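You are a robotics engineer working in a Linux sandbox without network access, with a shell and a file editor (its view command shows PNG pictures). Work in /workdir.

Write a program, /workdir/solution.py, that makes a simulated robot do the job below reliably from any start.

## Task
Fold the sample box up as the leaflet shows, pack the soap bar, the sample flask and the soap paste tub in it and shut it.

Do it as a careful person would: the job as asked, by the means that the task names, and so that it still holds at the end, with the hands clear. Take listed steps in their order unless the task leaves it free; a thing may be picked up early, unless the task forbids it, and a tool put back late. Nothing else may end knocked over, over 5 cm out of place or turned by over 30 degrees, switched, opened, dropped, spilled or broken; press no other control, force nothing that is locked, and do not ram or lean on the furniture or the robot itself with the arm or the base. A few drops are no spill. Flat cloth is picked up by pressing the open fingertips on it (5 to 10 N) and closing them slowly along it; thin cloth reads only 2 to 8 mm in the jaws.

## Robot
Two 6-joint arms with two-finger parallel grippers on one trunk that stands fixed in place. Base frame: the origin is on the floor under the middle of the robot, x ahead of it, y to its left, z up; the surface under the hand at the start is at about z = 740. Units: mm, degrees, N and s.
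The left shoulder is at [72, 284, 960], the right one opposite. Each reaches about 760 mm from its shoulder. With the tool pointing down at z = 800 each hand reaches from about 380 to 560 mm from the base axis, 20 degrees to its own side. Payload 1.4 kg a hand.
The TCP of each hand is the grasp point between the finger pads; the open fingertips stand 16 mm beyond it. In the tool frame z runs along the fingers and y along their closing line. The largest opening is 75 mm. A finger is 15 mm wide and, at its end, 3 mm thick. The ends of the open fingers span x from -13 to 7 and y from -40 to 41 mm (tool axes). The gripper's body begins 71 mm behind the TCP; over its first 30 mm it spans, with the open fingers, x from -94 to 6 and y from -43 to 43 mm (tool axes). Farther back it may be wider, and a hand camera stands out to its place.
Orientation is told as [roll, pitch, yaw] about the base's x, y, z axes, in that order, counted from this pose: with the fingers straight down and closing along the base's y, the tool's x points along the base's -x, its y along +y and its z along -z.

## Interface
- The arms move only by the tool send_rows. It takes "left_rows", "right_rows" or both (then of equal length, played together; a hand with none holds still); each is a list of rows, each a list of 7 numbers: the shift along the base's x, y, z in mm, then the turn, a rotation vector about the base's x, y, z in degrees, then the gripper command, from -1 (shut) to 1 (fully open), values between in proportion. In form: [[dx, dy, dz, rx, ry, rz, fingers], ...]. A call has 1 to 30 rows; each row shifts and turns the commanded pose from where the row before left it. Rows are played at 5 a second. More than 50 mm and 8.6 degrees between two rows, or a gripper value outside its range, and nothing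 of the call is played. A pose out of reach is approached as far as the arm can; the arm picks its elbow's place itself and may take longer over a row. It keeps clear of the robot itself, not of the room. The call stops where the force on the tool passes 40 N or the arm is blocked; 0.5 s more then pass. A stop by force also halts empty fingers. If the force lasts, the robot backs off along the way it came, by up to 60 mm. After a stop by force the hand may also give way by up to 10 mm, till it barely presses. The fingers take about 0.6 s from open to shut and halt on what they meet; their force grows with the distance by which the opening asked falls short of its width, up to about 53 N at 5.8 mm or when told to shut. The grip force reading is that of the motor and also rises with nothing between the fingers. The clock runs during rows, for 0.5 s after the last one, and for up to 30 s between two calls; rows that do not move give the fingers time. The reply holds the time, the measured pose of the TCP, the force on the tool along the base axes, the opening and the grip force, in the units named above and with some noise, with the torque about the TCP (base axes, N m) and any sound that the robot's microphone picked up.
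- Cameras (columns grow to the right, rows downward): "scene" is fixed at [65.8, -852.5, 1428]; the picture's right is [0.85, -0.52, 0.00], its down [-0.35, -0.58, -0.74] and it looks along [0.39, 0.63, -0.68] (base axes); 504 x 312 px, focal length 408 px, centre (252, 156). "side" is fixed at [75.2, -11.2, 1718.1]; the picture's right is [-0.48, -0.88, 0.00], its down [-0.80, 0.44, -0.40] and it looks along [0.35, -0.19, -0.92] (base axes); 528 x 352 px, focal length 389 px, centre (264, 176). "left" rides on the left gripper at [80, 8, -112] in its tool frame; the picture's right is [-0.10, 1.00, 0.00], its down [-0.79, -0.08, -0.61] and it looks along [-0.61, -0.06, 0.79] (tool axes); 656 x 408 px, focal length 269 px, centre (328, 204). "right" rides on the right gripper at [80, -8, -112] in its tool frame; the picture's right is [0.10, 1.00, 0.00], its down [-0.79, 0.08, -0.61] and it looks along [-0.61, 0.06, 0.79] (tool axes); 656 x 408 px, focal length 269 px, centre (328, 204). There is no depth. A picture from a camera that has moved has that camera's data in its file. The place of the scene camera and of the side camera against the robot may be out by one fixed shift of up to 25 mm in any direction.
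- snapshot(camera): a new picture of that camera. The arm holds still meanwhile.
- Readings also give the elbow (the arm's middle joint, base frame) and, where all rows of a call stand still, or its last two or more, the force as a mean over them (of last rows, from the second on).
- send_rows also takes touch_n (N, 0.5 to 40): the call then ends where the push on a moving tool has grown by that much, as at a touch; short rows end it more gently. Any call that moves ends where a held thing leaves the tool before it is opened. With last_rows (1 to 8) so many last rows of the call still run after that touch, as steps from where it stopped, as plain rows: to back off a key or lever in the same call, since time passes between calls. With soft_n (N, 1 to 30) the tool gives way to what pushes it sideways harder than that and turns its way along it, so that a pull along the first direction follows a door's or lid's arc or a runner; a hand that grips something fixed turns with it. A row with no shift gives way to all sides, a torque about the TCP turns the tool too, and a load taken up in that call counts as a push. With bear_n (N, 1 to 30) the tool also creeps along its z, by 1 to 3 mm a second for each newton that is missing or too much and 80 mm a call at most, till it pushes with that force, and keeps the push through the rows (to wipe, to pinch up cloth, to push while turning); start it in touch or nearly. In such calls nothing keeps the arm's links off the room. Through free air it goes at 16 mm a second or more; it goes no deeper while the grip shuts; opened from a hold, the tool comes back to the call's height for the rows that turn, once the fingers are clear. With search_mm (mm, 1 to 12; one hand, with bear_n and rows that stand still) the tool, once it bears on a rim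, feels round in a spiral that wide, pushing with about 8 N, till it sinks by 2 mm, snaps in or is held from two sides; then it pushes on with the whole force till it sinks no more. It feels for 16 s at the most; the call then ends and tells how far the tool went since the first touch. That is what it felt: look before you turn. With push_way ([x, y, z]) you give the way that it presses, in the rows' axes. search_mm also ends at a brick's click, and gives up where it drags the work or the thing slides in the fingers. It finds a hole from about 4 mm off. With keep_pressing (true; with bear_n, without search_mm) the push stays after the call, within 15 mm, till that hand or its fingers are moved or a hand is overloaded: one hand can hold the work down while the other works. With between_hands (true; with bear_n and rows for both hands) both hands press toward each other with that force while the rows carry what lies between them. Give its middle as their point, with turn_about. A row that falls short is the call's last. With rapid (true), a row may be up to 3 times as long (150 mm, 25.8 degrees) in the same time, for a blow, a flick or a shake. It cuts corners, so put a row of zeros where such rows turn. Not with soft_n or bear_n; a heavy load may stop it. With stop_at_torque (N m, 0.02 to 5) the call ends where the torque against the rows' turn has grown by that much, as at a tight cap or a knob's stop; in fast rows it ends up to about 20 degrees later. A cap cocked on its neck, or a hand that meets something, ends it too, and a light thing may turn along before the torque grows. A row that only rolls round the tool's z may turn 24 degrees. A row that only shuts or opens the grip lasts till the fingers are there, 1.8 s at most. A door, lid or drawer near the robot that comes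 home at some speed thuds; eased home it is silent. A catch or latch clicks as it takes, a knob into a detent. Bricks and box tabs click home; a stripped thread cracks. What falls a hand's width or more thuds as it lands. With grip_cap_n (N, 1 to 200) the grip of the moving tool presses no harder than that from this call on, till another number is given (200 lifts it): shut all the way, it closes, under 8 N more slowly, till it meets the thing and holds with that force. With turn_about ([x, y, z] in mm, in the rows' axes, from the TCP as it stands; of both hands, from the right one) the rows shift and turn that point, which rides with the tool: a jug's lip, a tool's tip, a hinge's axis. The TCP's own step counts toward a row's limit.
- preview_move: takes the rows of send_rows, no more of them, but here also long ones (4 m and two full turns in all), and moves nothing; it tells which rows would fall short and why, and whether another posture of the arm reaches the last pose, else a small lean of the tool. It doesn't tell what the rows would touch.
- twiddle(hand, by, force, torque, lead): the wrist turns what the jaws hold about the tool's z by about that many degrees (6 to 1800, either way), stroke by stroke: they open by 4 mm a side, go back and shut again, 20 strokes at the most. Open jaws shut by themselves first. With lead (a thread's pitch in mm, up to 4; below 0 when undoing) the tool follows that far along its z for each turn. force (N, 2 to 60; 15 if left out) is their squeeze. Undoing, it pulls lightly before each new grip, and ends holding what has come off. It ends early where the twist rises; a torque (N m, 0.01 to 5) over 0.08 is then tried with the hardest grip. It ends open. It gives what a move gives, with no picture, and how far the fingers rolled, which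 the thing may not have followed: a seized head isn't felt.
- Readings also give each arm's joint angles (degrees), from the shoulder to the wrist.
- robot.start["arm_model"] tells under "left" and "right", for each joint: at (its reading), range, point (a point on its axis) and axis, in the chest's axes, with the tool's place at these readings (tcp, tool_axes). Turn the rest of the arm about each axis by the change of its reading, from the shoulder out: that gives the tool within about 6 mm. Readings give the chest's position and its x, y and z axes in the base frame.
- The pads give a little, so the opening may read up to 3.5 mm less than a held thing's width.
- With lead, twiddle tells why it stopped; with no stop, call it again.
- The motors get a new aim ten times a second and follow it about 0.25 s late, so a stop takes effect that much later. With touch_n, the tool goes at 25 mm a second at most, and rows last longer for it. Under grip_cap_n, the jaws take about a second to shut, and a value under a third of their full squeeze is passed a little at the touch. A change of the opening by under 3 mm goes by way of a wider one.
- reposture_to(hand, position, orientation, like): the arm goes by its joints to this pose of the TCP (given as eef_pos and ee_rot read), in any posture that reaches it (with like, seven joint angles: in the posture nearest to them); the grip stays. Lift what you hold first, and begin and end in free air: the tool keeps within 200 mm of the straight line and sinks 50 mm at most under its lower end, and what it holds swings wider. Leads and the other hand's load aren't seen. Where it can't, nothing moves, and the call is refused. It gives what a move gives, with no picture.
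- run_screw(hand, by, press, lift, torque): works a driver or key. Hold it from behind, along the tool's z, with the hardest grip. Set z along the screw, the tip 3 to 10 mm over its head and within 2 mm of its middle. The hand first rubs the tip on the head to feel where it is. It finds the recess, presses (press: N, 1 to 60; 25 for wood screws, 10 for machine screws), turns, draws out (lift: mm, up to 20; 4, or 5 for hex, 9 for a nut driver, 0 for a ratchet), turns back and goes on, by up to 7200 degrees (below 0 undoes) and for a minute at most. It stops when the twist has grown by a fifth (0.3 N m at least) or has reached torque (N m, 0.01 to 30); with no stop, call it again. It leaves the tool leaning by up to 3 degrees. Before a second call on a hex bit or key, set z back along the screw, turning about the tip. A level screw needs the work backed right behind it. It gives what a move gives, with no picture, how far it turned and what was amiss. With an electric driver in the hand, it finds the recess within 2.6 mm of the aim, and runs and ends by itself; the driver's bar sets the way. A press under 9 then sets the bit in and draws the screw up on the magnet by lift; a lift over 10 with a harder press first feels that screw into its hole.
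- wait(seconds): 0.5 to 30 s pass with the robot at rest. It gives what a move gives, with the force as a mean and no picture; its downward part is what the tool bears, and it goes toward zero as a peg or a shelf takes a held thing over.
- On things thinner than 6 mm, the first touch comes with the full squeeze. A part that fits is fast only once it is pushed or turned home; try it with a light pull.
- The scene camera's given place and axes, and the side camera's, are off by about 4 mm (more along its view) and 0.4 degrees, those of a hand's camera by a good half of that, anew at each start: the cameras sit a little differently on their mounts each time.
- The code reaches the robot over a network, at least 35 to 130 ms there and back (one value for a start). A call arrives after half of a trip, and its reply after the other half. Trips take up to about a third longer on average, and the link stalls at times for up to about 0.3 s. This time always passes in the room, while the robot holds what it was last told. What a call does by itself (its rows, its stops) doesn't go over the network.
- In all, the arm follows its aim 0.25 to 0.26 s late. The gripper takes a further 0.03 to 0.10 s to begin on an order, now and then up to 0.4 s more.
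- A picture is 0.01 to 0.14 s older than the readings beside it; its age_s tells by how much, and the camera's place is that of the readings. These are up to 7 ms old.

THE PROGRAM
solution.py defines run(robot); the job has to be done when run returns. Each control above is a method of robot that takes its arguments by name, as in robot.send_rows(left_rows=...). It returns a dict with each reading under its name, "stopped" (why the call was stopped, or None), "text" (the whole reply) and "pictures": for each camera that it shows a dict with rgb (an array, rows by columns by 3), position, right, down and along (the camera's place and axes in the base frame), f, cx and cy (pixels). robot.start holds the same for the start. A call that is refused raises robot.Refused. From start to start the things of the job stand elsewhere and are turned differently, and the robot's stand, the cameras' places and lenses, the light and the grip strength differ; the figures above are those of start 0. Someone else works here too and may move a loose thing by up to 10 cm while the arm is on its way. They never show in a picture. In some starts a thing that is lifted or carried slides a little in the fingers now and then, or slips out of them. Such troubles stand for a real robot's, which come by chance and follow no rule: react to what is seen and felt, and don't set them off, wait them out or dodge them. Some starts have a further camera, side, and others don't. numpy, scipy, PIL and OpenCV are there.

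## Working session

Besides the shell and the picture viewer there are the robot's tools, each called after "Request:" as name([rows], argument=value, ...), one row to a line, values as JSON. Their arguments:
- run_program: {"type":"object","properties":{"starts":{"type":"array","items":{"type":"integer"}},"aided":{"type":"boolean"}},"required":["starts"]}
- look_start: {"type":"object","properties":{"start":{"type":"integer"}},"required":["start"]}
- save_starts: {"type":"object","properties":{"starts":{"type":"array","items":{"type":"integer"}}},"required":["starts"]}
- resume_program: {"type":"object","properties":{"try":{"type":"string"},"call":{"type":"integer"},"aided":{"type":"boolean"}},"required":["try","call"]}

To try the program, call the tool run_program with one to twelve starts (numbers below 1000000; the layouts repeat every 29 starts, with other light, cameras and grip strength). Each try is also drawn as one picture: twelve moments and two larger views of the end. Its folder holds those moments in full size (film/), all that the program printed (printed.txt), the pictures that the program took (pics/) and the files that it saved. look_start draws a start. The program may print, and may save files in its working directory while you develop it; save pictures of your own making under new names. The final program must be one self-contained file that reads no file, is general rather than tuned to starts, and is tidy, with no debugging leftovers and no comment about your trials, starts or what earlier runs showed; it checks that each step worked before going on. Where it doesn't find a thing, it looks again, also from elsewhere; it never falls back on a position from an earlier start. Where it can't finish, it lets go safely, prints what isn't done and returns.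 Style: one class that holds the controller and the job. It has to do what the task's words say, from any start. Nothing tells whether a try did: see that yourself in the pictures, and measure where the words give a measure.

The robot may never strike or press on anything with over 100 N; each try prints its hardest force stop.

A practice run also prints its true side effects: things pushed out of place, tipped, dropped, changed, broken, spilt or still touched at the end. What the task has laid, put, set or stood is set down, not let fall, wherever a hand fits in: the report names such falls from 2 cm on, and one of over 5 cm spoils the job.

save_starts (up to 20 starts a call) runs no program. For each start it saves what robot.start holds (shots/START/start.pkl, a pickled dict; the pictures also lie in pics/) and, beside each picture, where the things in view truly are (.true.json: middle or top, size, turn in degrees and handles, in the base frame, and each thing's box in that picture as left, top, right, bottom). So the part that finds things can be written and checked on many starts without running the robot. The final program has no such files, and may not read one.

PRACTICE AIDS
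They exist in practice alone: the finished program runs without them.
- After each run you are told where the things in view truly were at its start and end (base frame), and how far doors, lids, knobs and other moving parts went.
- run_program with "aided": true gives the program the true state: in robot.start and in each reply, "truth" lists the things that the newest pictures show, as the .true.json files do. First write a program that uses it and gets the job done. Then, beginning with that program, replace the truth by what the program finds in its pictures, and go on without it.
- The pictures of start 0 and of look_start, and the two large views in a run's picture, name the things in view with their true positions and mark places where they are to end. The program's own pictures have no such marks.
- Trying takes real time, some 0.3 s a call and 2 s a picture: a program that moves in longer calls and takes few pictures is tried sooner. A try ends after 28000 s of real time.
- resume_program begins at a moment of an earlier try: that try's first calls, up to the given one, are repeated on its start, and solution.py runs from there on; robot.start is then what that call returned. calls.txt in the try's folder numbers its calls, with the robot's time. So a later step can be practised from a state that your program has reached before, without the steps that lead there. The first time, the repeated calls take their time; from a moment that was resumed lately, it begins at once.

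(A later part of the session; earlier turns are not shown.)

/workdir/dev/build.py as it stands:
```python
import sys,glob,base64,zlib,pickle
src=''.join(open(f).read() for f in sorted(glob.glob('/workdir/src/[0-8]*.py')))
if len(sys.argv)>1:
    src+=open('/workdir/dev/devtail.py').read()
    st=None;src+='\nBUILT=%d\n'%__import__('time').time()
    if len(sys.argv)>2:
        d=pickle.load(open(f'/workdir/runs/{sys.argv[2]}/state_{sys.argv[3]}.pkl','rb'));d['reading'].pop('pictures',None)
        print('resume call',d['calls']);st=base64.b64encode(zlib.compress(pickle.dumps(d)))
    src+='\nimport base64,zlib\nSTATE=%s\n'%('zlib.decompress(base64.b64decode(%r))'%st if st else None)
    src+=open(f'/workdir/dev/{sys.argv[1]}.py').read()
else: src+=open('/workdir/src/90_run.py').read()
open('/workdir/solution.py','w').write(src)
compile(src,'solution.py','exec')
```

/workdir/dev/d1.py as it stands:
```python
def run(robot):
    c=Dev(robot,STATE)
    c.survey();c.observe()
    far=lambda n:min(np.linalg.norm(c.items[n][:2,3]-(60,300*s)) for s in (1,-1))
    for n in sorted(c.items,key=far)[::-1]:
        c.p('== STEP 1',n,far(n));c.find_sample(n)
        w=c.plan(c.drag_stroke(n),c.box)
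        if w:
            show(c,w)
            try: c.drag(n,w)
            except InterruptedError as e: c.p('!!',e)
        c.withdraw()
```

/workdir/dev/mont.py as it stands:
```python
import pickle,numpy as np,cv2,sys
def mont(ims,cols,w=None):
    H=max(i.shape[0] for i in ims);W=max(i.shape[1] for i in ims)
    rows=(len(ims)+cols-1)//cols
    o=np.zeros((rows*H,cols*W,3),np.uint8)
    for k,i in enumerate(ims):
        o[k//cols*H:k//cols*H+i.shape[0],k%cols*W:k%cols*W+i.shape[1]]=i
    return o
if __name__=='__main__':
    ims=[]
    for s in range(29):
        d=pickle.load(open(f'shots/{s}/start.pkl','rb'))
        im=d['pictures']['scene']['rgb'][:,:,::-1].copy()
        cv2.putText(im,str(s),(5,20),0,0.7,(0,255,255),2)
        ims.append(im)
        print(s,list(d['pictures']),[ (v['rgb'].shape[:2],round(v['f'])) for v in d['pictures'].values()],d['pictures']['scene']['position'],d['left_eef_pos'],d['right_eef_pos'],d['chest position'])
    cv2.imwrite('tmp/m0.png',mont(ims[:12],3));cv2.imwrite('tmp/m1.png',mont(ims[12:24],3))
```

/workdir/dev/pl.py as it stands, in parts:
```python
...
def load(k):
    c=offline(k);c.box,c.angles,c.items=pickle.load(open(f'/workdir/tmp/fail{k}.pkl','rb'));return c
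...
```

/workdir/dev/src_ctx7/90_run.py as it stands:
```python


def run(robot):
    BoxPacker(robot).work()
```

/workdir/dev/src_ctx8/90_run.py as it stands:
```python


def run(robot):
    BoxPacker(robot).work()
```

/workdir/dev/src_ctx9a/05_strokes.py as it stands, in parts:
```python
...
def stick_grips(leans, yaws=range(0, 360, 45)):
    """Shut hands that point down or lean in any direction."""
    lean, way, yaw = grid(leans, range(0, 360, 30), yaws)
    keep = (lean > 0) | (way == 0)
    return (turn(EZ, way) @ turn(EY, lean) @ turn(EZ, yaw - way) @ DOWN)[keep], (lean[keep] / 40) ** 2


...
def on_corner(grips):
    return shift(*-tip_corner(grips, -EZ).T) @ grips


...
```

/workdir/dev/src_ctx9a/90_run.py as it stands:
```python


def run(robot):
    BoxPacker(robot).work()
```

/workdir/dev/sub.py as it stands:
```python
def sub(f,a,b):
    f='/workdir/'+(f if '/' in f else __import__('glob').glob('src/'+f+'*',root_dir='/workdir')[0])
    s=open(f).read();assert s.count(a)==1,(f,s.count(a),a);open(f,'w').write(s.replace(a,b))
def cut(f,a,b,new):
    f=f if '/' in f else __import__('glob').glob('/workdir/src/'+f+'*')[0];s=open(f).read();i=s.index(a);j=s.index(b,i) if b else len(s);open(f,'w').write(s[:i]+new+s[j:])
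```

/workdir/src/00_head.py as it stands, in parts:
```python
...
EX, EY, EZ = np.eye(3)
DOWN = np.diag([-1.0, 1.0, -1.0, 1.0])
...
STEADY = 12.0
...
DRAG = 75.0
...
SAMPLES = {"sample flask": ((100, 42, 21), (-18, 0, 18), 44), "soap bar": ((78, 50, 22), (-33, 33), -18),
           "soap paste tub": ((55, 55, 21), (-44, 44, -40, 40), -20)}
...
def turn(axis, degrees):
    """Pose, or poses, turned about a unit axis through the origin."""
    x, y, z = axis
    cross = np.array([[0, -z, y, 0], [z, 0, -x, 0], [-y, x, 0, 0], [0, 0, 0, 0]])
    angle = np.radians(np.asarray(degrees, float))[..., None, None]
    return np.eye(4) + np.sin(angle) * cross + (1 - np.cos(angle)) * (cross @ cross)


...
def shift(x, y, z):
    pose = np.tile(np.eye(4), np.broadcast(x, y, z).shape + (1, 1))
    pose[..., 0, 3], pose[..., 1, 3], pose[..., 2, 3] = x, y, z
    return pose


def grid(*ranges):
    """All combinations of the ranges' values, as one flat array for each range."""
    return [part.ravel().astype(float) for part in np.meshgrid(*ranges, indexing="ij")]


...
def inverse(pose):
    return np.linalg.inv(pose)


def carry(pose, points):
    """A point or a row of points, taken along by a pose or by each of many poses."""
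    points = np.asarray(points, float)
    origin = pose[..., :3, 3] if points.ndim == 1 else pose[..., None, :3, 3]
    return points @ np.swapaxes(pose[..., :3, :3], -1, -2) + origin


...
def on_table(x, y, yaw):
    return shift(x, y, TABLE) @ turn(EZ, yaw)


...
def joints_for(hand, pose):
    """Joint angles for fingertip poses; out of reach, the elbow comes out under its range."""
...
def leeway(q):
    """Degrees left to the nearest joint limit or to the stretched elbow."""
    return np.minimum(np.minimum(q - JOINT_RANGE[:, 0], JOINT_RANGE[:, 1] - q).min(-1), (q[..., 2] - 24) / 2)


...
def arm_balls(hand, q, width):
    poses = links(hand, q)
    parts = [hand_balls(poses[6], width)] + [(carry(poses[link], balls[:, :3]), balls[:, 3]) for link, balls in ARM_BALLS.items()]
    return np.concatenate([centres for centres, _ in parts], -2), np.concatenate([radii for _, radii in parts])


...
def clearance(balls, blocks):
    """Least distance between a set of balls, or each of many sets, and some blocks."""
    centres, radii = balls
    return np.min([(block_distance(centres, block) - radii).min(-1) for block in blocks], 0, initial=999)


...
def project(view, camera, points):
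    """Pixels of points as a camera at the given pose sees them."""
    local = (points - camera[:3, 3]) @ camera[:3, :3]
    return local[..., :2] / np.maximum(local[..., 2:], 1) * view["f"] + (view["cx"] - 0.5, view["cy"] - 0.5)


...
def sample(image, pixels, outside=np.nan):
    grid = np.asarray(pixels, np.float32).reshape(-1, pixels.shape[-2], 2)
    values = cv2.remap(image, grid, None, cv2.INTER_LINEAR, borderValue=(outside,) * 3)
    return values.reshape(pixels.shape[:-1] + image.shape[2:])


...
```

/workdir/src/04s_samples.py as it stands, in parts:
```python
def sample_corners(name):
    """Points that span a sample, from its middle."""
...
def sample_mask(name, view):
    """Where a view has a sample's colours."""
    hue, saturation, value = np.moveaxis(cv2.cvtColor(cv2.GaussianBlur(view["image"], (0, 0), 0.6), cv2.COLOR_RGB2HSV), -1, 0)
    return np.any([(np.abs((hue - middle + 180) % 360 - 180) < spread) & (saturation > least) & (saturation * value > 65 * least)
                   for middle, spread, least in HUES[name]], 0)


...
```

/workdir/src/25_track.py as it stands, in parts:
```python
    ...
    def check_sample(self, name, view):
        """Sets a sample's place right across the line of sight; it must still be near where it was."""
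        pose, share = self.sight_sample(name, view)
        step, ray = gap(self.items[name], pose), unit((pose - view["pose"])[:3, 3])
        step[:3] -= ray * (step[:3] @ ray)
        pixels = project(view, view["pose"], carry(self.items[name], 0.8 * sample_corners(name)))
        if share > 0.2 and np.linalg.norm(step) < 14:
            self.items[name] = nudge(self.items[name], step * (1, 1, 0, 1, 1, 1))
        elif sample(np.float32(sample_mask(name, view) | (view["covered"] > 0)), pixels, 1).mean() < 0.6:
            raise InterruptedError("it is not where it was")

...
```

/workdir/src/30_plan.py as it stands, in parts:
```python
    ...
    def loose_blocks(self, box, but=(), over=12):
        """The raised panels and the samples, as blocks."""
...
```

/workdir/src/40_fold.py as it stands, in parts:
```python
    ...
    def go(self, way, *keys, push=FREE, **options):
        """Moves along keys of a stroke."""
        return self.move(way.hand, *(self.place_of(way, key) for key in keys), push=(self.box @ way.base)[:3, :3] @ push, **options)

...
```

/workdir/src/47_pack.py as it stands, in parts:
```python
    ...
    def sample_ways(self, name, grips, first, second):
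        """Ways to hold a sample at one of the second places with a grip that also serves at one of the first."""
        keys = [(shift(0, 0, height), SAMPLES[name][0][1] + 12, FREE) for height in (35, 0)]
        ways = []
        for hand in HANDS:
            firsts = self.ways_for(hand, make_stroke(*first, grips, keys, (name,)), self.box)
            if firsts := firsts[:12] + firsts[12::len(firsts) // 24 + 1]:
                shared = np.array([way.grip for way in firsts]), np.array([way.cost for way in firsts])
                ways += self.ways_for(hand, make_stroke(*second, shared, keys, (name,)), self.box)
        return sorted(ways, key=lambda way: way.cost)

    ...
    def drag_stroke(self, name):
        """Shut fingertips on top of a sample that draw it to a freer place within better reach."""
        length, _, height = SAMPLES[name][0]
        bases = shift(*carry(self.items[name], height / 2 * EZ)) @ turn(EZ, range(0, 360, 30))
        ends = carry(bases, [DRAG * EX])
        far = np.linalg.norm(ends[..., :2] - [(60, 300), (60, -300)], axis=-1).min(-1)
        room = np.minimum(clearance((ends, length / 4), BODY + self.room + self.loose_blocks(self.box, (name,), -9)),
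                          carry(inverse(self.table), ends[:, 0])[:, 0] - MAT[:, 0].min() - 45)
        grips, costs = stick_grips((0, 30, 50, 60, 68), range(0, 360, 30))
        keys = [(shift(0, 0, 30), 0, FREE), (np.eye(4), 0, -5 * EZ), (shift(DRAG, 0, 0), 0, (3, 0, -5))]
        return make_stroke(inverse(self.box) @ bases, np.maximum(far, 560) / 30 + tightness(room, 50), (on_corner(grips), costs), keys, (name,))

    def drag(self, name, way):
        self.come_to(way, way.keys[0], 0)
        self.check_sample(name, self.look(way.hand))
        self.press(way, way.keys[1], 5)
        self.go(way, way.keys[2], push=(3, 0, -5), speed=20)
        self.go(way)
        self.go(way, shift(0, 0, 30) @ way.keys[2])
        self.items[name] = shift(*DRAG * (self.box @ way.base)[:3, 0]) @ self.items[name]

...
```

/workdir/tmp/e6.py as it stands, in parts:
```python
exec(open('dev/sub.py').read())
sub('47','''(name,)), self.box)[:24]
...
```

Request:
run_program(starts=[48,54,35], aided=true)

```text
start 48: the program ran to its end; ended at 212 s after 83 calls; force stops 0; side effects: none; picture: runs/088_start48/film.png
truly, at the start (base frame, mm): sample box middle [384.0, 181.0, 741.0], turned 38.0 degrees; soap bar middle [526.0, -97.0, 751.0], turned -21.0 degrees; sample box inside top [383.0, 182.0, 743.0], turned 38.0 degrees; sample flask middle [717.0, 26.0, 750.0], turned -179.0 degrees; soap paste tub middle [593.0, -3.0, 750.0], turned 114.0 degrees; sample box left front ear middle [359.0, 25.0, 741.0], turned to -0.0 degrees (shut 90.0, open 0.0); sample box back wall middle [319.0, 265.0, 741.0], turned to -0.0 degrees (shut 90.0, open 0.0); sample box left side middle [293.0, 109.0, 741.0], turned to 0.0 degrees (shut 90.0, open 0.0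); sample box left back ear middle [228.0, 193.0, 741.0], turned to 0.0 degrees (shut 90.0, open 0.0); sample box front wall middle [450.0, 97.0, 741.0], turned to -0.0 degrees (shut 90.0, open 0.0); sample box right side middle [476.0, 252.0, 741.0], turned to 0.0 degrees (shut 90.0, open 0.0); sample box right back ear middle [411.0, 335.0, 741.0], turned to 0.0 degrees (shut 90.0, open 0.0); sample box wall top middle [467.0, 75.0, 741.0], turned to -0.0 degrees (shut 90.0, open 0.0); sample box lid middle [257.0, 344.0, 741.0], turned to 0.0 degrees (shut 90.0, open 0.0); sample box inner wall middle [484.0, 53.0, 741.0], turned to 0.0 degrees (shut 90.0, open 0.0); sample box left lid wing middle [171.0, 281.0, 741.0], turned to 0.0 degrees (shut 90.0, open 0.0)
truly, at the end (base frame, mm): sample box middle [384.0, 181.0, 741.0], turned 38.0 degrees; soap bar middle [563.0, -140.0, 751.0], turned -25.0 degrees; sample box inside top [383.0, 182.0, 743.0], turned 38.0 degrees; sample flask middle [718.0, 26.0, 750.0], turned -179.0 degrees; soap paste tub middle [514.0, -6.0, 750.0], turned 112.0 degrees; sample box lid middle [257.0, 344.0, 741.0], turned to 0.0 degrees (shut 90.0, open 0.0); sample box back wall middle [319.0, 265.0, 741.0], turned to -0.0 degrees (shut 90.0, open 0.0); sample box right lid wing middle [338.0, 412.0, 741.0], turned to 0.0 degrees (shut 90.0, open 0.0); sample box lid flap middle [197.0, 420.0, 741.0], turned to 0.0 degrees (shut 90.0, open 0.0); sample box left lid wing middle [171.0, 281.0, 741.0], turned to 0.0 degrees (shut 90.0, open 0.0); sample box right back ear middle [411.0, 335.0, 741.0], turned to 0.0 degrees (shut 90.0, open 0.0); sample box left back ear middle [228.0, 193.0, 741.0], turned to 0.0 degrees (shut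 90.0, open 0.0); sample box right side middle [476.0, 252.0, 741.0], turned to 0.0 degrees (shut 90.0, open 0.0); sample box left side middle [293.0, 109.0, 741.0], turned to 0.0 degrees (shut 90.0, open 0.0); box folding leaflet middle [637.0, 340.0, 873.0], turned -44.0 degrees; sample box front wall middle [450.0, 97.0, 741.0], turned to -0.0 degrees (shut 90.0, open 0.0)
truly, parts that move: sample box left front ear turns from 90 (shut) to 0 (open) degrees: -0 at the start, -0 to -0 on the way, -0 at the end; sample box back wall turns from 90 (shut) to 0 (open) degrees: -0 at the start, -0 to -0 on the way, -0 at the end; sample box left side turns from 90 (shut) to 0 (open) degrees: 0 at the start, 0 to 0 on the way, 0 at the end; sample box left back ear turns from 90 (shut) to 0 (open) degrees: 0 at the start, 0 to 0 on the way, 0 at the end; sample box front wall turns from 90 (shut) to 0 (open) degrees: -0 at the start, -0 to -0 on the way, -0 at the end; sample box right side turns from 90 (shut) to 0 (open) degrees: 0 at the start, 0 to 0 on the way, 0 at the end; sample box right back ear turns from 90 (shut) to 0 (open) degrees: 0 at the start, 0 to 0 on the way, 0 at the end; sample box wall top turns from 90 (shut) to 0 (open) degrees: -0 at the start, -0 to -0 on the way, -0 at the end

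start 54: the program ran to its end; ended at 208 s after 81 calls; force stops 0; side effects: none; picture: runs/088_start54/film.png
truly, at the start (base frame, mm): sample box middle [343.0, 123.0, 741.0], turned 61.0 degrees; soap bar middle [539.0, -21.0, 751.0], turned 101.0 degrees; sample box inside top [341.0, 124.0, 743.0], turned 61.0 degrees; sample flask middle [592.0, -128.0, 750.0], turned 33.0 degrees; soap paste tub middle [706.0, 205.0, 750.0], turned -121.0 degrees; sample box right back ear middle [306.0, 276.0, 741.0], turned to 0.0 degrees (shut 90.0, open 0.0); sample box right side middle [398.0, 225.0, 741.0], turned to 0.0 degrees (shut 90.0, open 0.0); sample box back wall middle [250.0, 174.0, 741.0], turned to -0.0 degrees (shut 90.0, open 0.0); sample box right lid wing middle [209.0, 317.0, 741.0], turned to 0.0 degrees (shut 90.0, open 0.0); sample box lid middle [161.0, 222.0, 741.0], turned to -0.0 degrees (shut 90.0, open 0.0); box folding leaflet middle [509.0, 385.0, 873.0], turned -45.0 degrees; sample box left side middle [287.0, 21.0, 741.0], turned to 0.0 degrees (shut 90.0, open 0.0); sample box right front ear middle [493.0, 173.0, 741.0], turned to -0.0 degrees (shut 90.0, open 0.0); sample box left front ear middle [382.0, -30.0, 741.0], turned to -0.0 degrees (shut 90.0, open 0.0); sample box front wall middle [436.0, 72.0, 741.0], turned to -0.0 degrees (shut 90.0, open 0.0); sample box left back ear middle [194.0, 72.0, 741.0], turned to 0.0 degrees (shut 90.0, open 0.0)
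truly, at the end (base frame, mm): sample box middle [343.0, 123.0, 741.0], turned 61.0 degrees; soap bar middle [541.0, -89.0, 751.0], turned 101.0 degrees; sample box inside top [341.0, 124.0, 743.0], turned 61.0 degrees; sample flask middle [593.0, -209.0, 750.0], turned 31.0 degrees; soap paste tub middle [706.0, 205.0, 750.0], turned -121.0 degrees; box folding leaflet middle [509.0, 385.0, 873.0], turned -45.0 degrees; sample box right back ear middle [306.0, 276.0, 741.0], turned to 0.0 degrees (shut 90.0, open 0.0); sample box right lid wing middle [209.0, 317.0, 741.0], turned to 0.0 degrees (shut 90.0, open 0.0); sample box right side middle [398.0, 225.0, 741.0], turned to 0.0 degrees (shut 90.0, open 0.0); sample box back wall middle [250.0, 174.0, 741.0], turned to -0.0 degrees (shut 90.0, open 0.0); sample box lid middle [161.0, 222.0, 741.0], turned to -0.0 degrees (shut 90.0, open 0.0); sample box right front ear middle [493.0, 173.0, 741.0], turned to -0.0 degrees (shut 90.0, open 0.0); sample box left lid wing middle [107.0, 131.0, 741.0], turned to 0.0 degrees (shut 90.0, open 0.0); sample box left back ear middle [194.0, 72.0, 741.0], turned to 0.0 degrees (shut 90.0, open 0.0)
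truly, parts that move: sample box right back ear turns from 90 (shut) to 0 (open) degrees: 0 at the start, 0 to 0 on the way, 0 at the end; sample box right side turns from 90 (shut) to 0 (open) degrees: 0 at the start, 0 to 0 on the way, 0 at the end; sample box back wall turns from 90 (shut) to 0 (open) degrees: -0 at the start, -0 to -0 on the way, -0 at the end; sample box right lid wing turns from 90 (shut) to 0 (open) degrees: 0 at the start, 0 to 0 on the way, 0 at the end; sample box lid turns from 90 (shut) to 0 (open) degrees: -0 at the start, -0 to -0 on the way, -0 at the end; sample box left side turns from 90 (shut) to 0 (open) degrees: 0 at the start, 0 to 0 on the way, 0 at the end; sample box right front ear turns from 90 (shut) to 0 (open) degrees: -0 at the start, -0 to -0 on the way, -0 at the end; sample box left front ear turns from 90 (shut) to 0 (open) degrees: -0 at the start, -0 to -0 on the way, -0 at the end

start 35: the program ran to its end; ended at 239 s after 98 calls; force stops 0; side effects: none; picture: runs/088_start35/film.png
truly, at the start (base frame, mm): sample box middle [421.0, 28.0, 741.0], turned 46.0 degrees; soap bar middle [612.0, -209.0, 751.0], turned 79.0 degrees; sample box inside top [420.0, 30.0, 743.0], turned 46.0 degrees; sample flask middle [637.0, -32.0, 750.0], turned -75.0 degrees; soap paste tub middle [725.0, -109.0, 750.0], turned 119.0 degrees; sample box back wall middle [345.0, 102.0, 741.0], turned to -0.0 degrees (shut 90.0, open 0.0); sample box lid middle [272.0, 173.0, 741.0], turned to 0.0 degrees (shut 90.0, open 0.0); sample box left back ear middle [264.0, 19.0, 741.0], turned to 0.0 degrees (shut 90.0, open 0.0); sample box left lid wing middle [196.0, 99.0, 741.0], turned to 0.0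 degrees (shut 90.0, open 0.0); sample box right back ear middle [426.0, 185.0, 741.0], turned to 0.0 degrees (shut 90.0, open 0.0); sample box right lid wing middle [344.0, 251.0, 741.0], turned to 0.0 degrees (shut 90.0, open 0.0); sample box left side middle [340.0, -55.0, 741.0], turned to 0.0 degrees (shut 90.0, open 0.0); sample box lid flap middle [203.0, 240.0, 741.0], turned to 0.0 degrees (shut 90.0, open 0.0); sample box left front ear middle [417.0, -130.0, 741.0], turned to -0.0 degrees (shut 90.0, open 0.0); sample box right side middle [502.0, 112.0, 741.0], turned to 0.0 degrees (shut 90.0, open 0.0); sample box front wall middle [497.0, -46.0, 741.0], turned to -0.0 degrees (shut 90.0, open 0.0)
truly, at the end (base frame, mm): sample box middle [393.0, 13.0, 741.0], turned 38.0 degrees; soap bar middle [556.0, -176.0, 751.0], turned 80.0 degrees; sample box inside top [392.0, 14.0, 743.0], turned 38.0 degrees; sample flask middle [601.0, -102.0, 750.0], turned -77.0 degrees; soap paste tub middle [726.0, -96.0, 750.0], turned 157.0 degrees; sample box lid flap middle [206.0, 252.0, 741.0], turned to 0.0 degrees (shut 90.0, open 0.0); sample box right lid wing middle [347.0, 244.0, 741.0], turned to 0.0 degrees (shut 90.0, open 0.0); sample box lid middle [266.0, 176.0, 741.0], turned to 0.0 degrees (shut 90.0, open 0.0); sample box left front ear middle [368.0, -144.0, 742.0], turned to 0.0 degrees (shut 90.0, open 0.0); sample box right back ear middle [420.0, 167.0, 742.0], turned to 0.0 degrees (shut 90.0, open 0.0); box folding leaflet middle [598.0, 297.0, 873.0], turned -44.0 degrees; sample box left lid wing middle [180.0, 113.0, 741.0], turned to 0.0 degrees (shut 90.0, open 0.0); sample box back wall middle [328.0, 96.0, 741.0], turned to -0.0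 degrees (shut 90.0, open 0.0); sample box left side middle [301.0, -59.0, 741.0], turned to -0.0 degrees (shut 90.0, open 0.0)
truly, parts that move: sample box back wall turns from 90 (shut) to 0 (open) degrees: -0 at the start, -0 to -0 on the way, -0 at the end; sample box lid turns from 90 (shut) to 0 (open) degrees: 0 at the start, 0 to 0 on the way, 0 at the end; sample box left back ear turns from 90 (shut) to 0 (open) degrees: 0 at the start, 0 to 0 on the way, 0 at the end; sample box left lid wing turns from 90 (shut) to 0 (open) degrees: 0 at the start, 0 to 0 on the way, 0 at the end; sample box right back ear turns from 90 (shut) to 0 (open) degrees: 0 at the start, 0 to 0 on the way, 0 at the end; sample box right lid wing turns from 90 (shut) to 0 (open) degrees: 0 at the start, 0 to 0 on the way, 0 at the end; sample box left side turns from 90 (shut) to 0 (open) degrees: 0 at the start, 0 to 0 on the way, -0 at the end; sample box lid flap turns from 90 (shut) to 0 (open) degrees: 0 at the start, 0 to 0 on the way, 0 at the end
```

```bash
cd /workdir; for s in 48 54 35; do awk '/== STEP/{n++} n==1' runs/088_start$s/log.txt | sed "s/  */ /g;s/\[ /[/g;s/ \]/]/g;s/ aim//" | grep -v ' w7[45]\.\|look' | cut -c1-170; done; cat tmp/flow.txt | cut -c1-900
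```

```text
== STEP 1 sample flask 721.0034432753544
 sample sample flask 1.00 [-2. 4.1 0.5]
 way left cost 23.55 base [168. -323.3 21.] z [0.6 -0.5 -0.6] x [-0.6 -0.8 -0.]
45 132.6 L[170 -324 53] e[-5.4 -0.4 -3.7] F[-4 7 3] w0.0 g45 
 chks sample flask 0.97 [-2. 4.1 0.5] [0.1 3.4 0.5] [-0.5 3. 0.5]
47 134.7 L[170 -324 29] e[-3.5 -2. 4.9] F[-4 8 1] w0.0 g44 
48 135.7 L[170 -324 29] e[0.1 -0.7 2.4] F[-4 7 2] w0.0 g44 
49 137.5 L[170 -324 23] e[-1.1 1.1 -3.3] F[-5 8 4] w0.0 g44 
50 138.3 L[170 -324 23] e[-1.2 0.9 -2.9] F[-3 4 5] w0.0 g45 
51 139.1 L[170 -324 23] e[-1.2 0.9 -3.2] F[-2 4 6] w0.0 g45 
52 139.9 L[170 -324 23] e[-1.1 1.1 -4.] F[-4 6 6] w0.0 g44 
53 140.8 L[170 -324 23] e[-1.1 1.1 -4.] F[-5 6 7] w0.0 g45 
54 145.2 L[142 -255 23] e[-9. 13. -24.] F[3 -7 1] w0.0 g45 ask(718 26 750 y-179 t0)
55 146.2 L[142 -255 23] e[-6.5 8.2 -15.5] F[1 -2 -3] w0.0 g44 
56 147.4 L[142 -255 53] e[-1.1 0.3 -1.5] F[1 -5 -2] w0.0 g44 
58 153.1 L[19 189 312] e[-2. 0.5 1.8] F[0 -2 2] w0.0 g44 
== STEP 1 soap paste tub 651.6341257285239
 sample soap paste tub 1.00 [2.5 -3.4 0.5]
 way left cost 23.68 base [246.9 -278. 21.] z [0.7 -0.4 -0.5] x [0.5 0.9 0.]
44 124.2 L[248 -279 54] e[-1.8 1.3 -1.3] F[0 -2 1] w0.0 g45 
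 chks soap paste tub 0.00 [2.5 -3.4 0.5] [-702.7 -206.1 -750.] [2.5 -3.4 0.5]
!! it is not where it was
47 131.7 L[171 148 315] e[0.7 0.9 2.6] F[1 -2 3] w0.0 g44 
== STEP 1 soap paste tub 693.4855543852888
 sample soap paste tub 1.00 [2.8 1.2 0.5]
 way right cost 23.47 base [114.4 -314.5 21.] z [0.7 -0.2 -0.6] x [-0.5 -0.7 -0.4]
47 143.4 R[119 -312 55] e[-1.9 4.4 -5.7] F[-8 5 2] w0.0 g44 
 chks soap paste tub 1.00 [2.8 1.2 0.5] [0.5 4.1 0.5] [0. 3.3 0.5]
49 145.4 R[119 -312 31] e[-0.3 4. -1.5] F[-4 2 2] w0.0 g44 
50 146.4 R[119 -312 31] e[2.4 0.2 3.2] F[2 -1 1] w0.0 g45 
51 147.4 R[119 -312 31] e[0.6 -0. 1.2] F[0 1 2] w0.0 g45 
52 149.2 R[119 -312 25] e[-1.8 1. -3.1] F[-2 1 5] w0.0 g44 
53 150.1 R[119 -312 25] e[-1.7 1.1 -3.4] F[1 0 4] w0.0 g44 
54 150.8 R[119 -312 25] e[-2.2 0.8 -4.1] F[-2 2 7] w0.0 g44 
55 151.6 R[119 -312 25] e[-2.2 0.8 -4.3] F[-2 1 6] w0.0 g45 
56 152.4 R[119 -312 25] e[-2.2 0.9 -4.5] F[-3 2 7] w0.0 g44 
57 156.9 R[46 -292 25] e[-13.7 8.9 -23.8] F[8 -3 0] w0.0 g44 tub(726 -96 750 y157 t0)
58 157.9 R[46 -292 25] e[-6.7 4.7 -9.9] F[3 -2 -2] w0.0 g44 
59 159.1 R[46 -292 55] e[-2.4 2.7 -6.8] F[0 -1 -3] w0.0 g45 
61 164.5 R[-358 -160 314] e[-0.7 0.5 2.2] F[2 -1 2] w0.0 g44 
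2 (90) 81s | Rs l1.1 | Ls >(-275,0,0) l1.5 | Lfe >(-295,-30,0) r3.1 | Lfe | Lfe >(-315,-30,-10) r1.2 | Rfe | Rfe | Rfe >(-355,0,0) l4.2 | Lbe >(-335,-150,50) l4.9 | Lbe | Lbe l0.5 >(-355,-150,40) r1.9 | Rbe | Rbe l-0.0 >(-335,-180,40) l2.9 | iw >(-335,-180,90) l3.5 | fold_front >(-355,-180,60) l4.8 | Lw >(-215,-150,90) l3.6 | Lw >(-195,-150,90) l1.3 | Rw >(-235,-240,70) r3.1 | Rw r3.1 | flap l0.6 >(-255,-300,40) l3.1 | fold_back >(-335,-210,70) l4.6 | ask l0.3 | bar l2.2 | tub l2.4 | shut_box r3.3
12 (90) 79s | Rs l0.4 | Ls >(-275,-60,0) l0.4 | Lfe | Lfe | Lfe >(-295,-30,-10) r3.5 | Rfe | Rfe | Rfe >(-255,30,10) l3.5 | Lbe >(-335,-120,30) r1.5 | Lbe | Rbe | Rbe l-0.2 >(-315,-150,40) l4.0 | iw >(-315,-180,90) l3.5 | fold_front >(-355,-150,60) l4.3 | Lw >(-215,-120,90) l3.5 | Lw >(-195,-120,90) l1.1 | Rw >(-215,-180,70) l4.3 | Rw l0.3 >(-255,-270,40) l3.2 | flap l1.2 >(-235,-300,40) l1.1 | fold_back >(-335,-180,70) l4.2 | ask l1.8 | bar l0.7 | tub l0.8 | shut_box r3.2
23 (90) 92s | Rs l0.6 | Ls >(-275,-30,0) l0.6 | Lfe | Lfe >(-295,-30,-10) r2.2 | Rfe | Rfe | Rfe >(-255,30,10) l2.5 | Lbe >(-375,-150,-30) r3.3 | Lbe l0.6 >(-375,-210,-30) r0.5 | Rbe | Rbe >(-355,-210,-10) l3.7 | iw l0.6 >(-335,-120,60) l3.8 | fold_front >(-355,-150,60) l4.1 | Lw >(-215,-150,90) l3.7 | Lw >(-195,-150,90) l1.3 | Rw >(-235,-240,70) r3.0 | Rw r3.0 | flap >(-195,-270,50) l1.1 | fold_back >(-315,-180,70) l4.5 | ask l0.9 | bar l0.7 | tub l1.1 | shut_box r3.3
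19 (45) 65s | Rs l0.4 | Ls l0.8 | Lfe | Rfe | Rfe | Lbe | Lbe | Rbe | iw >(-375,0,-10) r3.5 | fold_front r1.0 >(-335,-60,110) l4.1 | Lw >(-275,0,120) r2.1 | Lw r2.1 | Rw >(-215,-60,90) r3.2 | Rw >(-195,-60,90) r0.8 | flap >(-235,-150,40) r3.8 | fold_back >(-255,-90,70) l3.8 | ask | ask r3.4 | ask l0.4 | bar r1.9 | bar l0.8 | tub r2.5 | shut_box >(-255,-90,90) r3.9
25 (48) 87s | Rs l0.3 | Ls l0.9 | Lfe | Rfe | Rfe | Lbe >(-275,-60,20) r2.9 | Lbe r-0.1 >(-255,-90,20) r2.7 | Rbe | Rbe >(-275,-90,20) l3.4 | iw r1.6 >(-295,-30,-10) r3.5 | fold_front r2.4 >(-335,-120,110) l3.8 | Lw >(-315,-120,130) r1.3 | Lw r1.3 | Rw >(-195,-180,100) r1.4 | Rw r1.4 | flap >(-235,-60,140) r2.5 | fold_back l4.1 | ask r0.9 | bar r2.9 | tub | tub | tub l0.9 | shut_box r1.3
26 (90) 100s | Ls l0.4 | Rs l2.0 | Lfe >(-295,-30,0) r3.3 | Lfe | Lfe >(-315,-30,-10) r1.6 | Rfe | Rfe | Rfe >(-335,30,0) l3.4 | Lbe l0.6 >(-375,-120,-20) r3.6 | Lbe >(-375,-150,-10) r1.9 | Rbe | Rbe l0.1 >(-375,-150,0) l2.9 | iw l0.7 >(-315,-120,80) l3.5 | fold_front >(-355,-120,60) l4.2 | Lw >(-215,-120,90) l3.6 | Lw >(-195,-120,90) l1.2 | Rw >(-235,-210,70) r3.8 | Rw >(-255,-270,60) r2.5 | flap l0.7 >(-255,-270,40) l3.4 | fold_back >(-335,-180,70) l4.8 | ask l0.3 | bar l2.3 | tub l0.9 | shut_box r3.2
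```

```bash
cd /workdir; grep -h "  way" runs/088*/log.txt | cut -c1-120; python3 - <<'E'
exec(open('/workdir/dev/lib.py').read())
v=pickle.load(open('runs/088_start54/v045_left.pkl','rb'));im=v['rgb'][...,::-1].copy()
n='soap paste tub';P=shift(*v['T'][n]['centre']);off=v['box']@inverse(on_table(*v['T']['sample box']['centre'][:2],v['T']['sample box']['yaw']))
for p in project(v,v['pose'],carry(shift(2.5,-3.4,0)@off@P,0.8*sample_corners(n))): cv2.circle(im,tuple(map(int,p)),1,(255,0,255),-1)
cv2.imwrite('tmp/a.png',im)
E
```

```text
  way right cost 23.47 base [ 114.4 -314.5   21. ] z [ 0.7 -0.2 -0.6] x [-0.5 -0.7 -0.4]
  way right cost 21.57 base [ 105.6 -195.6   21. ] z [ 0.5 -0.1 -0.9] x [-0.3 -1.   0. ]
  way right cost 19.60 base [ -34.2 -302.7   22. ] z [ 0.4 -0.4 -0.9] x [-0.9 -0.3 -0.3]
  way left cost 23.55 base [ 168.  -323.3   21. ] z [ 0.6 -0.5 -0.6] x [-0.6 -0.8 -0. ]
  way left cost 19.40 base [  53.9 -272.1   21. ] z [ 0.2 -0.5 -0.9] x [-0.9 -0.4  0. ]
  way right cost 19.53 base [ -59.5 -305.6   22. ] z [ 0.5  0.2 -0.9] x [-0.5 -0.7 -0.4]
  way left cost 23.68 base [ 246.9 -278.    21. ] z [ 0.7 -0.4 -0.5] x [0.5 0.9 0. ]
  way right cost 19.33 base [ -99.6 -336.    21. ] z [-0.  -0.5 -0.9] x [ 0.5  0.7 -0.4]
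  way left cost 19.23 base [ -33.8 -238.8   22. ] z [-0.3 -0.4 -0.9] x [-1.   0.1  0.2]
```

View /workdir/tmp/a.png

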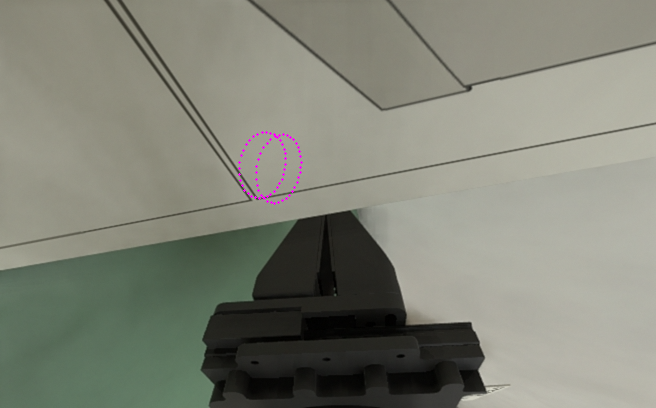

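```bash
cd /workdir; cat > tmp/e.py <<'E'
exec(open('dev/sub.py').read())
sub('47','''        grips, costs = stick_grips((0, 30, 50, 60, 68), range(0, 360, 30))
''','''        yaw, pitch = grid(range(0, 360, 15), (-30, 0, 20, 35, 45, 52, 56))
        grips = on_corner(turn(EZ, yaw) @ turn(EY, -pitch) @ DOWN)
        grips = shift(*-12 * grips[:, :2, 2].T, 0) @ grips, (pitch / 40) ** 2
''')
sub('47','''(on_corner(grips), costs), keys, (name,))''','''grips, keys, (name,))''')
sub('47','''(np.eye(4), 0, -5 * EZ), (shift(DRAG, 0, 0), 0, (3, 0, -5))]''','''(np.eye(4), 0, -6 * EZ), (shift(DRAG, 0, 0), 0, (2, 0, -6))]''')
sub('47','''way.keys[1], 5)''','''way.keys[1], 6)''')
sub('47','''push=(3, 0, -5), speed=20)''','''push=(2, 0, -6), speed=20)''')
sub('25','''        elif sample(np.float32(sample_mask(name, view) | (view["covered"] > 0)), pixels, 1).mean() < 0.6:
''','''        elif in_view and sample(np.float32(sample_mask(name, view) | (view["covered"] > 0)), pixels, 1).mean() < 0.6:
''')
sub('25','''        if share > 0.2 and np.linalg.norm(step) < 14:''','''        sight = np.linspace(view["pose"][:3, 3], self.items[name][:3, 3], 30), 3
        in_view = clearance(sight, self.room + self.loose_blocks(self.box, SAMPLES)) > 0
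        if share > 0.2 and np.linalg.norm(step) < 14:''')
sub('dev/d1.py','[::-1]','[-1:]*2')
E
python3 tmp/e.py; python3 dev/build.py d1
```

```text
(no output)
```

Request:
run_program(starts=[48,35], aided=true)

```text
start 48: the program ran to its end; ended at 141 s after 51 calls; force stops 0; side effects: none; picture: runs/089_start48/film.png
truly, at the start (base frame, mm): sample box middle [384.0, 181.0, 741.0], turned 38.0 degrees; soap bar middle [526.0, -97.0, 751.0], turned -21.0 degrees; sample box inside top [383.0, 182.0, 743.0], turned 38.0 degrees; sample flask middle [717.0, 26.0, 750.0], turned -179.0 degrees; soap paste tub middle [593.0, -3.0, 750.0], turned 114.0 degrees; sample box left front ear middle [359.0, 25.0, 741.0], turned to -0.0 degrees (shut 90.0, open 0.0); sample box back wall middle [319.0, 265.0, 741.0], turned to -0.0 degrees (shut 90.0, open 0.0); sample box left side middle [293.0, 109.0, 741.0], turned to 0.0 degrees (shut 90.0, open 0.0); sample box left back ear middle [228.0, 193.0, 741.0], turned to 0.0 degrees (shut 90.0, open 0.0); sample box front wall middle [450.0, 97.0, 741.0], turned to -0.0 degrees (shut 90.0, open 0.0); sample box right side middle [476.0, 252.0, 741.0], turned to 0.0 degrees (shut 90.0, open 0.0); sample box right back ear middle [411.0, 335.0, 741.0], turned to 0.0 degrees (shut 90.0, open 0.0); sample box wall top middle [467.0, 75.0, 741.0], turned to -0.0 degrees (shut 90.0, open 0.0); sample box lid middle [257.0, 344.0, 741.0], turned to 0.0 degrees (shut 90.0, open 0.0); sample box inner wall middle [484.0, 53.0, 741.0], turned to 0.0 degrees (shut 90.0, open 0.0); sample box left lid wing middle [171.0, 281.0, 741.0], turned to 0.0 degrees (shut 90.0, open 0.0)
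truly, at the end (base frame, mm): sample box middle [384.0, 181.0, 741.0], turned 38.0 degrees; soap bar middle [526.0, -97.0, 751.0], turned -21.0 degrees; sample box inside top [383.0, 182.0, 743.0], turned 38.0 degrees; sample flask middle [717.0, 26.0, 750.0], turned -179.0 degrees; soap paste tub middle [593.0, -3.0, 750.0], turned 114.0 degrees; sample box lid middle [257.0, 344.0, 741.0], turned to 0.0 degrees (shut 90.0, open 0.0); sample box back wall middle [319.0, 265.0, 741.0], turned to -0.0 degrees (shut 90.0, open 0.0); sample box right lid wing middle [338.0, 412.0, 741.0], turned to 0.0 degrees (shut 90.0, open 0.0); sample box lid flap middle [197.0, 420.0, 741.0], turned to 0.0 degrees (shut 90.0, open 0.0); sample box left lid wing middle [171.0, 281.0, 741.0], turned to 0.0 degrees (shut 90.0, open 0.0); sample box right back ear middle [411.0, 335.0, 741.0], turned to 0.0 degrees (shut 90.0, open 0.0); sample box left back ear middle [228.0, 193.0, 741.0], turned to 0.0 degrees (shut 90.0, open 0.0); sample box right side middle [476.0, 252.0, 741.0], turned to 0.0 degrees (shut 90.0, open 0.0); sample box left side middle [293.0, 109.0, 741.0], turned to 0.0 degrees (shut 90.0, open 0.0); box folding leaflet middle [637.0, 340.0, 873.0], turned -44.0 degrees; sample box front wall middle [450.0, 97.0, 741.0], turned to -0.0 degrees (shut 90.0, open 0.0)
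truly, parts that move: sample box left front ear turns from 90 (shut) to 0 (open) degrees: -0 at the start, -0 to -0 on the way, -0 at the end; sample box back wall turns from 90 (shut) to 0 (open) degrees: -0 at the start, -0 to -0 on the way, -0 at the end; sample box left side turns from 90 (shut) to 0 (open) degrees: 0 at the start, 0 to 0 on the way, 0 at the end; sample box left back ear turns from 90 (shut) to 0 (open) degrees: 0 at the start, 0 to 0 on the way, 0 at the end; sample box front wall turns from 90 (shut) to 0 (open) degrees: -0 at the start, -0 to -0 on the way, -0 at the end; sample box right side turns from 90 (shut) to 0 (open) degrees: 0 at the start, 0 to 0 on the way, 0 at the end; sample box right back ear turns from 90 (shut) to 0 (open) degrees: 0 at the start, 0 to 0 on the way, 0 at the end; sample box wall top turns from 90 (shut) to 0 (open) degrees: -0 at the start, -0 to -0 on the way, -0 at the end

start 35: the program ran to its end; ended at 205 s after 80 calls; force stops 0; side effects: none; picture: runs/089_start35/film.png
truly, at the start (base frame, mm): sample box middle [421.0, 28.0, 741.0], turned 46.0 degrees; soap bar middle [612.0, -209.0, 751.0], turned 79.0 degrees; sample box inside top [420.0, 30.0, 743.0], turned 46.0 degrees; sample flask middle [637.0, -32.0, 750.0], turned -75.0 degrees; soap paste tub middle [725.0, -109.0, 750.0], turned 119.0 degrees; sample box back wall middle [345.0, 102.0, 741.0], turned to -0.0 degrees (shut 90.0, open 0.0); sample box lid middle [272.0, 173.0, 741.0], turned to 0.0 degrees (shut 90.0, open 0.0); sample box left back ear middle [264.0, 19.0, 741.0], turned to 0.0 degrees (shut 90.0, open 0.0); sample box left lid wing middle [196.0, 99.0, 741.0], turned to 0.0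 degrees (shut 90.0, open 0.0); sample box right back ear middle [426.0, 185.0, 741.0], turned to 0.0 degrees (shut 90.0, open 0.0); sample box right lid wing middle [344.0, 251.0, 741.0], turned to 0.0 degrees (shut 90.0, open 0.0); sample box left side middle [340.0, -55.0, 741.0], turned to 0.0 degrees (shut 90.0, open 0.0); sample box lid flap middle [203.0, 240.0, 741.0], turned to 0.0 degrees (shut 90.0, open 0.0); sample box left front ear middle [417.0, -130.0, 741.0], turned to -0.0 degrees (shut 90.0, open 0.0); sample box right side middle [502.0, 112.0, 741.0], turned to 0.0 degrees (shut 90.0, open 0.0); sample box front wall middle [497.0, -46.0, 741.0], turned to -0.0 degrees (shut 90.0, open 0.0)
truly, at the end (base frame, mm): sample box middle [421.0, 28.0, 741.0], turned 46.0 degrees; soap bar middle [612.0, -209.0, 751.0], turned 79.0 degrees; sample box inside top [420.0, 30.0, 743.0], turned 46.0 degrees; sample flask middle [637.0, -32.0, 750.0], turned -75.0 degrees; soap paste tub middle [739.0, -103.0, 750.0], turned 123.0 degrees; sample box right lid wing middle [344.0, 251.0, 741.0], turned to 0.0 degrees (shut 90.0, open 0.0); sample box lid flap middle [203.0, 240.0, 741.0], turned to 0.0 degrees (shut 90.0, open 0.0); sample box lid middle [272.0, 173.0, 741.0], turned to 0.0 degrees (shut 90.0, open 0.0); sample box right back ear middle [426.0, 185.0, 741.0], turned to 0.0 degrees (shut 90.0, open 0.0); box folding leaflet middle [598.0, 297.0, 873.0], turned -44.0 degrees; sample box left front ear middle [417.0, -130.0, 741.0], turned to -0.0 degrees (shut 90.0, open 0.0); sample box back wall middle [345.0, 102.0, 741.0], turned to -0.0 degrees (shut 90.0, open 0.0); sample box left lid wing middle [196.0, 99.0, 741.0], turned to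 0.0 degrees (shut 90.0, open 0.0); sample box left side middle [340.0, -55.0, 741.0], turned to 0.0 degrees (shut 90.0, open 0.0)
truly, parts that move: sample box back wall turns from 90 (shut) to 0 (open) degrees: -0 at the start, -0 to -0 on the way, -0 at the end; sample box lid turns from 90 (shut) to 0 (open) degrees: 0 at the start, 0 to 0 on the way, 0 at the end; sample box left back ear turns from 90 (shut) to 0 (open) degrees: 0 at the start, 0 to 0 on the way, 0 at the end; sample box left lid wing turns from 90 (shut) to 0 (open) degrees: 0 at the start, 0 to 0 on the way, 0 at the end; sample box right back ear turns from 90 (shut) to 0 (open) degrees: 0 at the start, 0 to 0 on the way, 0 at the end; sample box right lid wing turns from 90 (shut) to 0 (open) degrees: 0 at the start, 0 to 0 on the way, 0 at the end; sample box left side turns from 90 (shut) to 0 (open) degrees: 0 at the start, 0 to 0 on the way, 0 at the end; sample box lid flap turns from 90 (shut) to 0 (open) degrees: 0 at the start, 0 to 0 on the way, 0 at the end
```

```bash
cd /workdir; for s in 48 35; do awk '/== STEP/{n++} n>=1' runs/089_start$s/log.txt | sed "s/  */ /g;s/\[ /[/g;s/ \]/]/g;s/ aim//" | grep -v ' w7[45]\.\|look' | cut -c1-140 | head -20; done
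cat > tmp/a.py <<'E'
exec(open('/workdir/dev/lib.py').read())
for p in (40,50,54,58,65):
  for roll in (0,30,60,90):
    o=None
    for r in range(600,800,3):
        P=shift(60+r,300,761)@on_corner(turn(EY,-p)@turn(EZ,roll)@DOWN);q=joints_for('left',P)
        if leeway(q)>2: c,R=arm_balls('left',q,0);o=(r,round((c[:,2]-R).min()-740))
    print(p,roll,o,end='; ')
  print()
E
python3 tmp/a.py
```

```text
== STEP 1 sample flask 720.7971974632894
 sample sample flask 0.97 [-4.4 5.1 0.5]
== STEP 1 sample flask 714.6402589048392
 sample sample flask 0.94 [-2.6 4.3 0.5]
== STEP 1 soap paste tub 693.6476129360791
 sample soap paste tub 1.00 [3.1 2.3 0.5]
 way right cost 23.86 base [115.2 -313.9 21.] z [0.7 -0.4 -0.6] x [-0.5 0.3 -0.8]
47 140.1 R[110 -311 55] e[-0.6 6.6 -4.2] F[-8 4 1] w0.0 g44 
 chks soap paste tub 1.00 [3.1 2.3 0.5] [-1.8 2.9 0.5] [1.9 4.1 0.5]
49 142.0 R[110 -311 31] e[2.4 4.6 3.] F[-1 1 2] w0.0 g44 
50 143.0 R[110 -311 31] e[-0.1 0.4 -2.6] F[-9 6 2] w0.0 g45 
51 145.0 R[110 -311 25] e[-1.1 0.2 -2.1] F[-3 2 6] w0.0 g45 
52 145.8 R[110 -311 25] e[-1.2 0.2 -2.4] F[-3 2 5] w0.0 g45 
53 146.6 R[110 -311 25] e[-1.4 0.2 -2.9] F[-5 2 5] w0.0 g45 
54 147.4 R[110 -311 25] e[-1.1 0.1 -3.2] F[-2 1 7] w0.0 g44 
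55 148.2 R[110 -311 25] e[-0.7 -0.6 -3.4] F[-3 1 7] w0.0 g45 
56 152.6 R[38 -291 25] e[-10.5 8.8 -22.7] F[7 -3 0] w0.0 g45 tub(730 -109 750 y118 t0)
57 153.6 R[38 -291 25] e[-4.7 4. -10.2] F[4 -2 -2] w0.0 g45 
58 154.8 R[38 -291 55] e[-0.1 0.9 -3.1] F[1 0 -2] w0.0 g44 
60 160.4 R[-356 -161 312] e[-0.6 0.6 1.8] F[1 0 2] w0.0 g45 
== STEP 1 soap paste tub 620.7339557596209
 sample soap paste tub 0.83 [2.9 2.5 0.5]
 sample soap paste tub 1.00 [3.4 1.7 0.5]
 way right cost 24.36 base [118.4 -318.1 21.] z [0.7 -0.4 -0.6] x [-0.5 0.3 -0.8]
40 0 (657, 47); 40 30 (660, 45); 40 60 (672, 43); 40 90 (690, 38); 
50 0 (696, 25); 50 30 (699, 34); 50 60 (708, 38); 50 90 (723, 34); 
54 0 (708, 14); 54 30 (711, 24); 54 60 (720, 36); 54 90 (732, 33); 
58 0 (720, 3); 58 30 (723, 14); 58 60 (732, 34); 58 90 (741, 30); 
65 0 (741, -16); 65 30 (741, -5); 65 60 (747, 22); 65 90 (753, 18); 
```

```bash
cd /workdir; cat > tmp/e.py <<'E'
exec(open('dev/sub.py').read())
cut('47','''        yaw, pitch = grid(range(0, 360, 15)''','''        keys = [(shift(0, 0, 30), 0''','''        grips, costs = stick_grips((0, 30, 45, 55, 62), range(0, 360, 30))
        grips = shift(*-10 * grips[:, :2, 2].T, 0) @ on_corner(grips), costs
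''')
sub('47','''(np.eye(4), 0, -6 * EZ), (shift(DRAG, 0, 0), 0, (2, 0, -6))]''','''(np.eye(4), 0, -STEADY * EZ), (shift(DRAG, 0, 0), 0, (5, 0, -STEADY))]''')
sub('47','''way.keys[1], 6)''','''way.keys[1], STEADY)''')
sub('47','''        self.go(way, way.keys[2], push=(2, 0, -6), speed=20)
''','''        for key in way.keys[1:]:
            self.go(way, key, push=(5, 0, -STEADY), speed=20)
''')
E
python3 tmp/e.py; python3 dev/build.py d1
```

```text
(no output)
```

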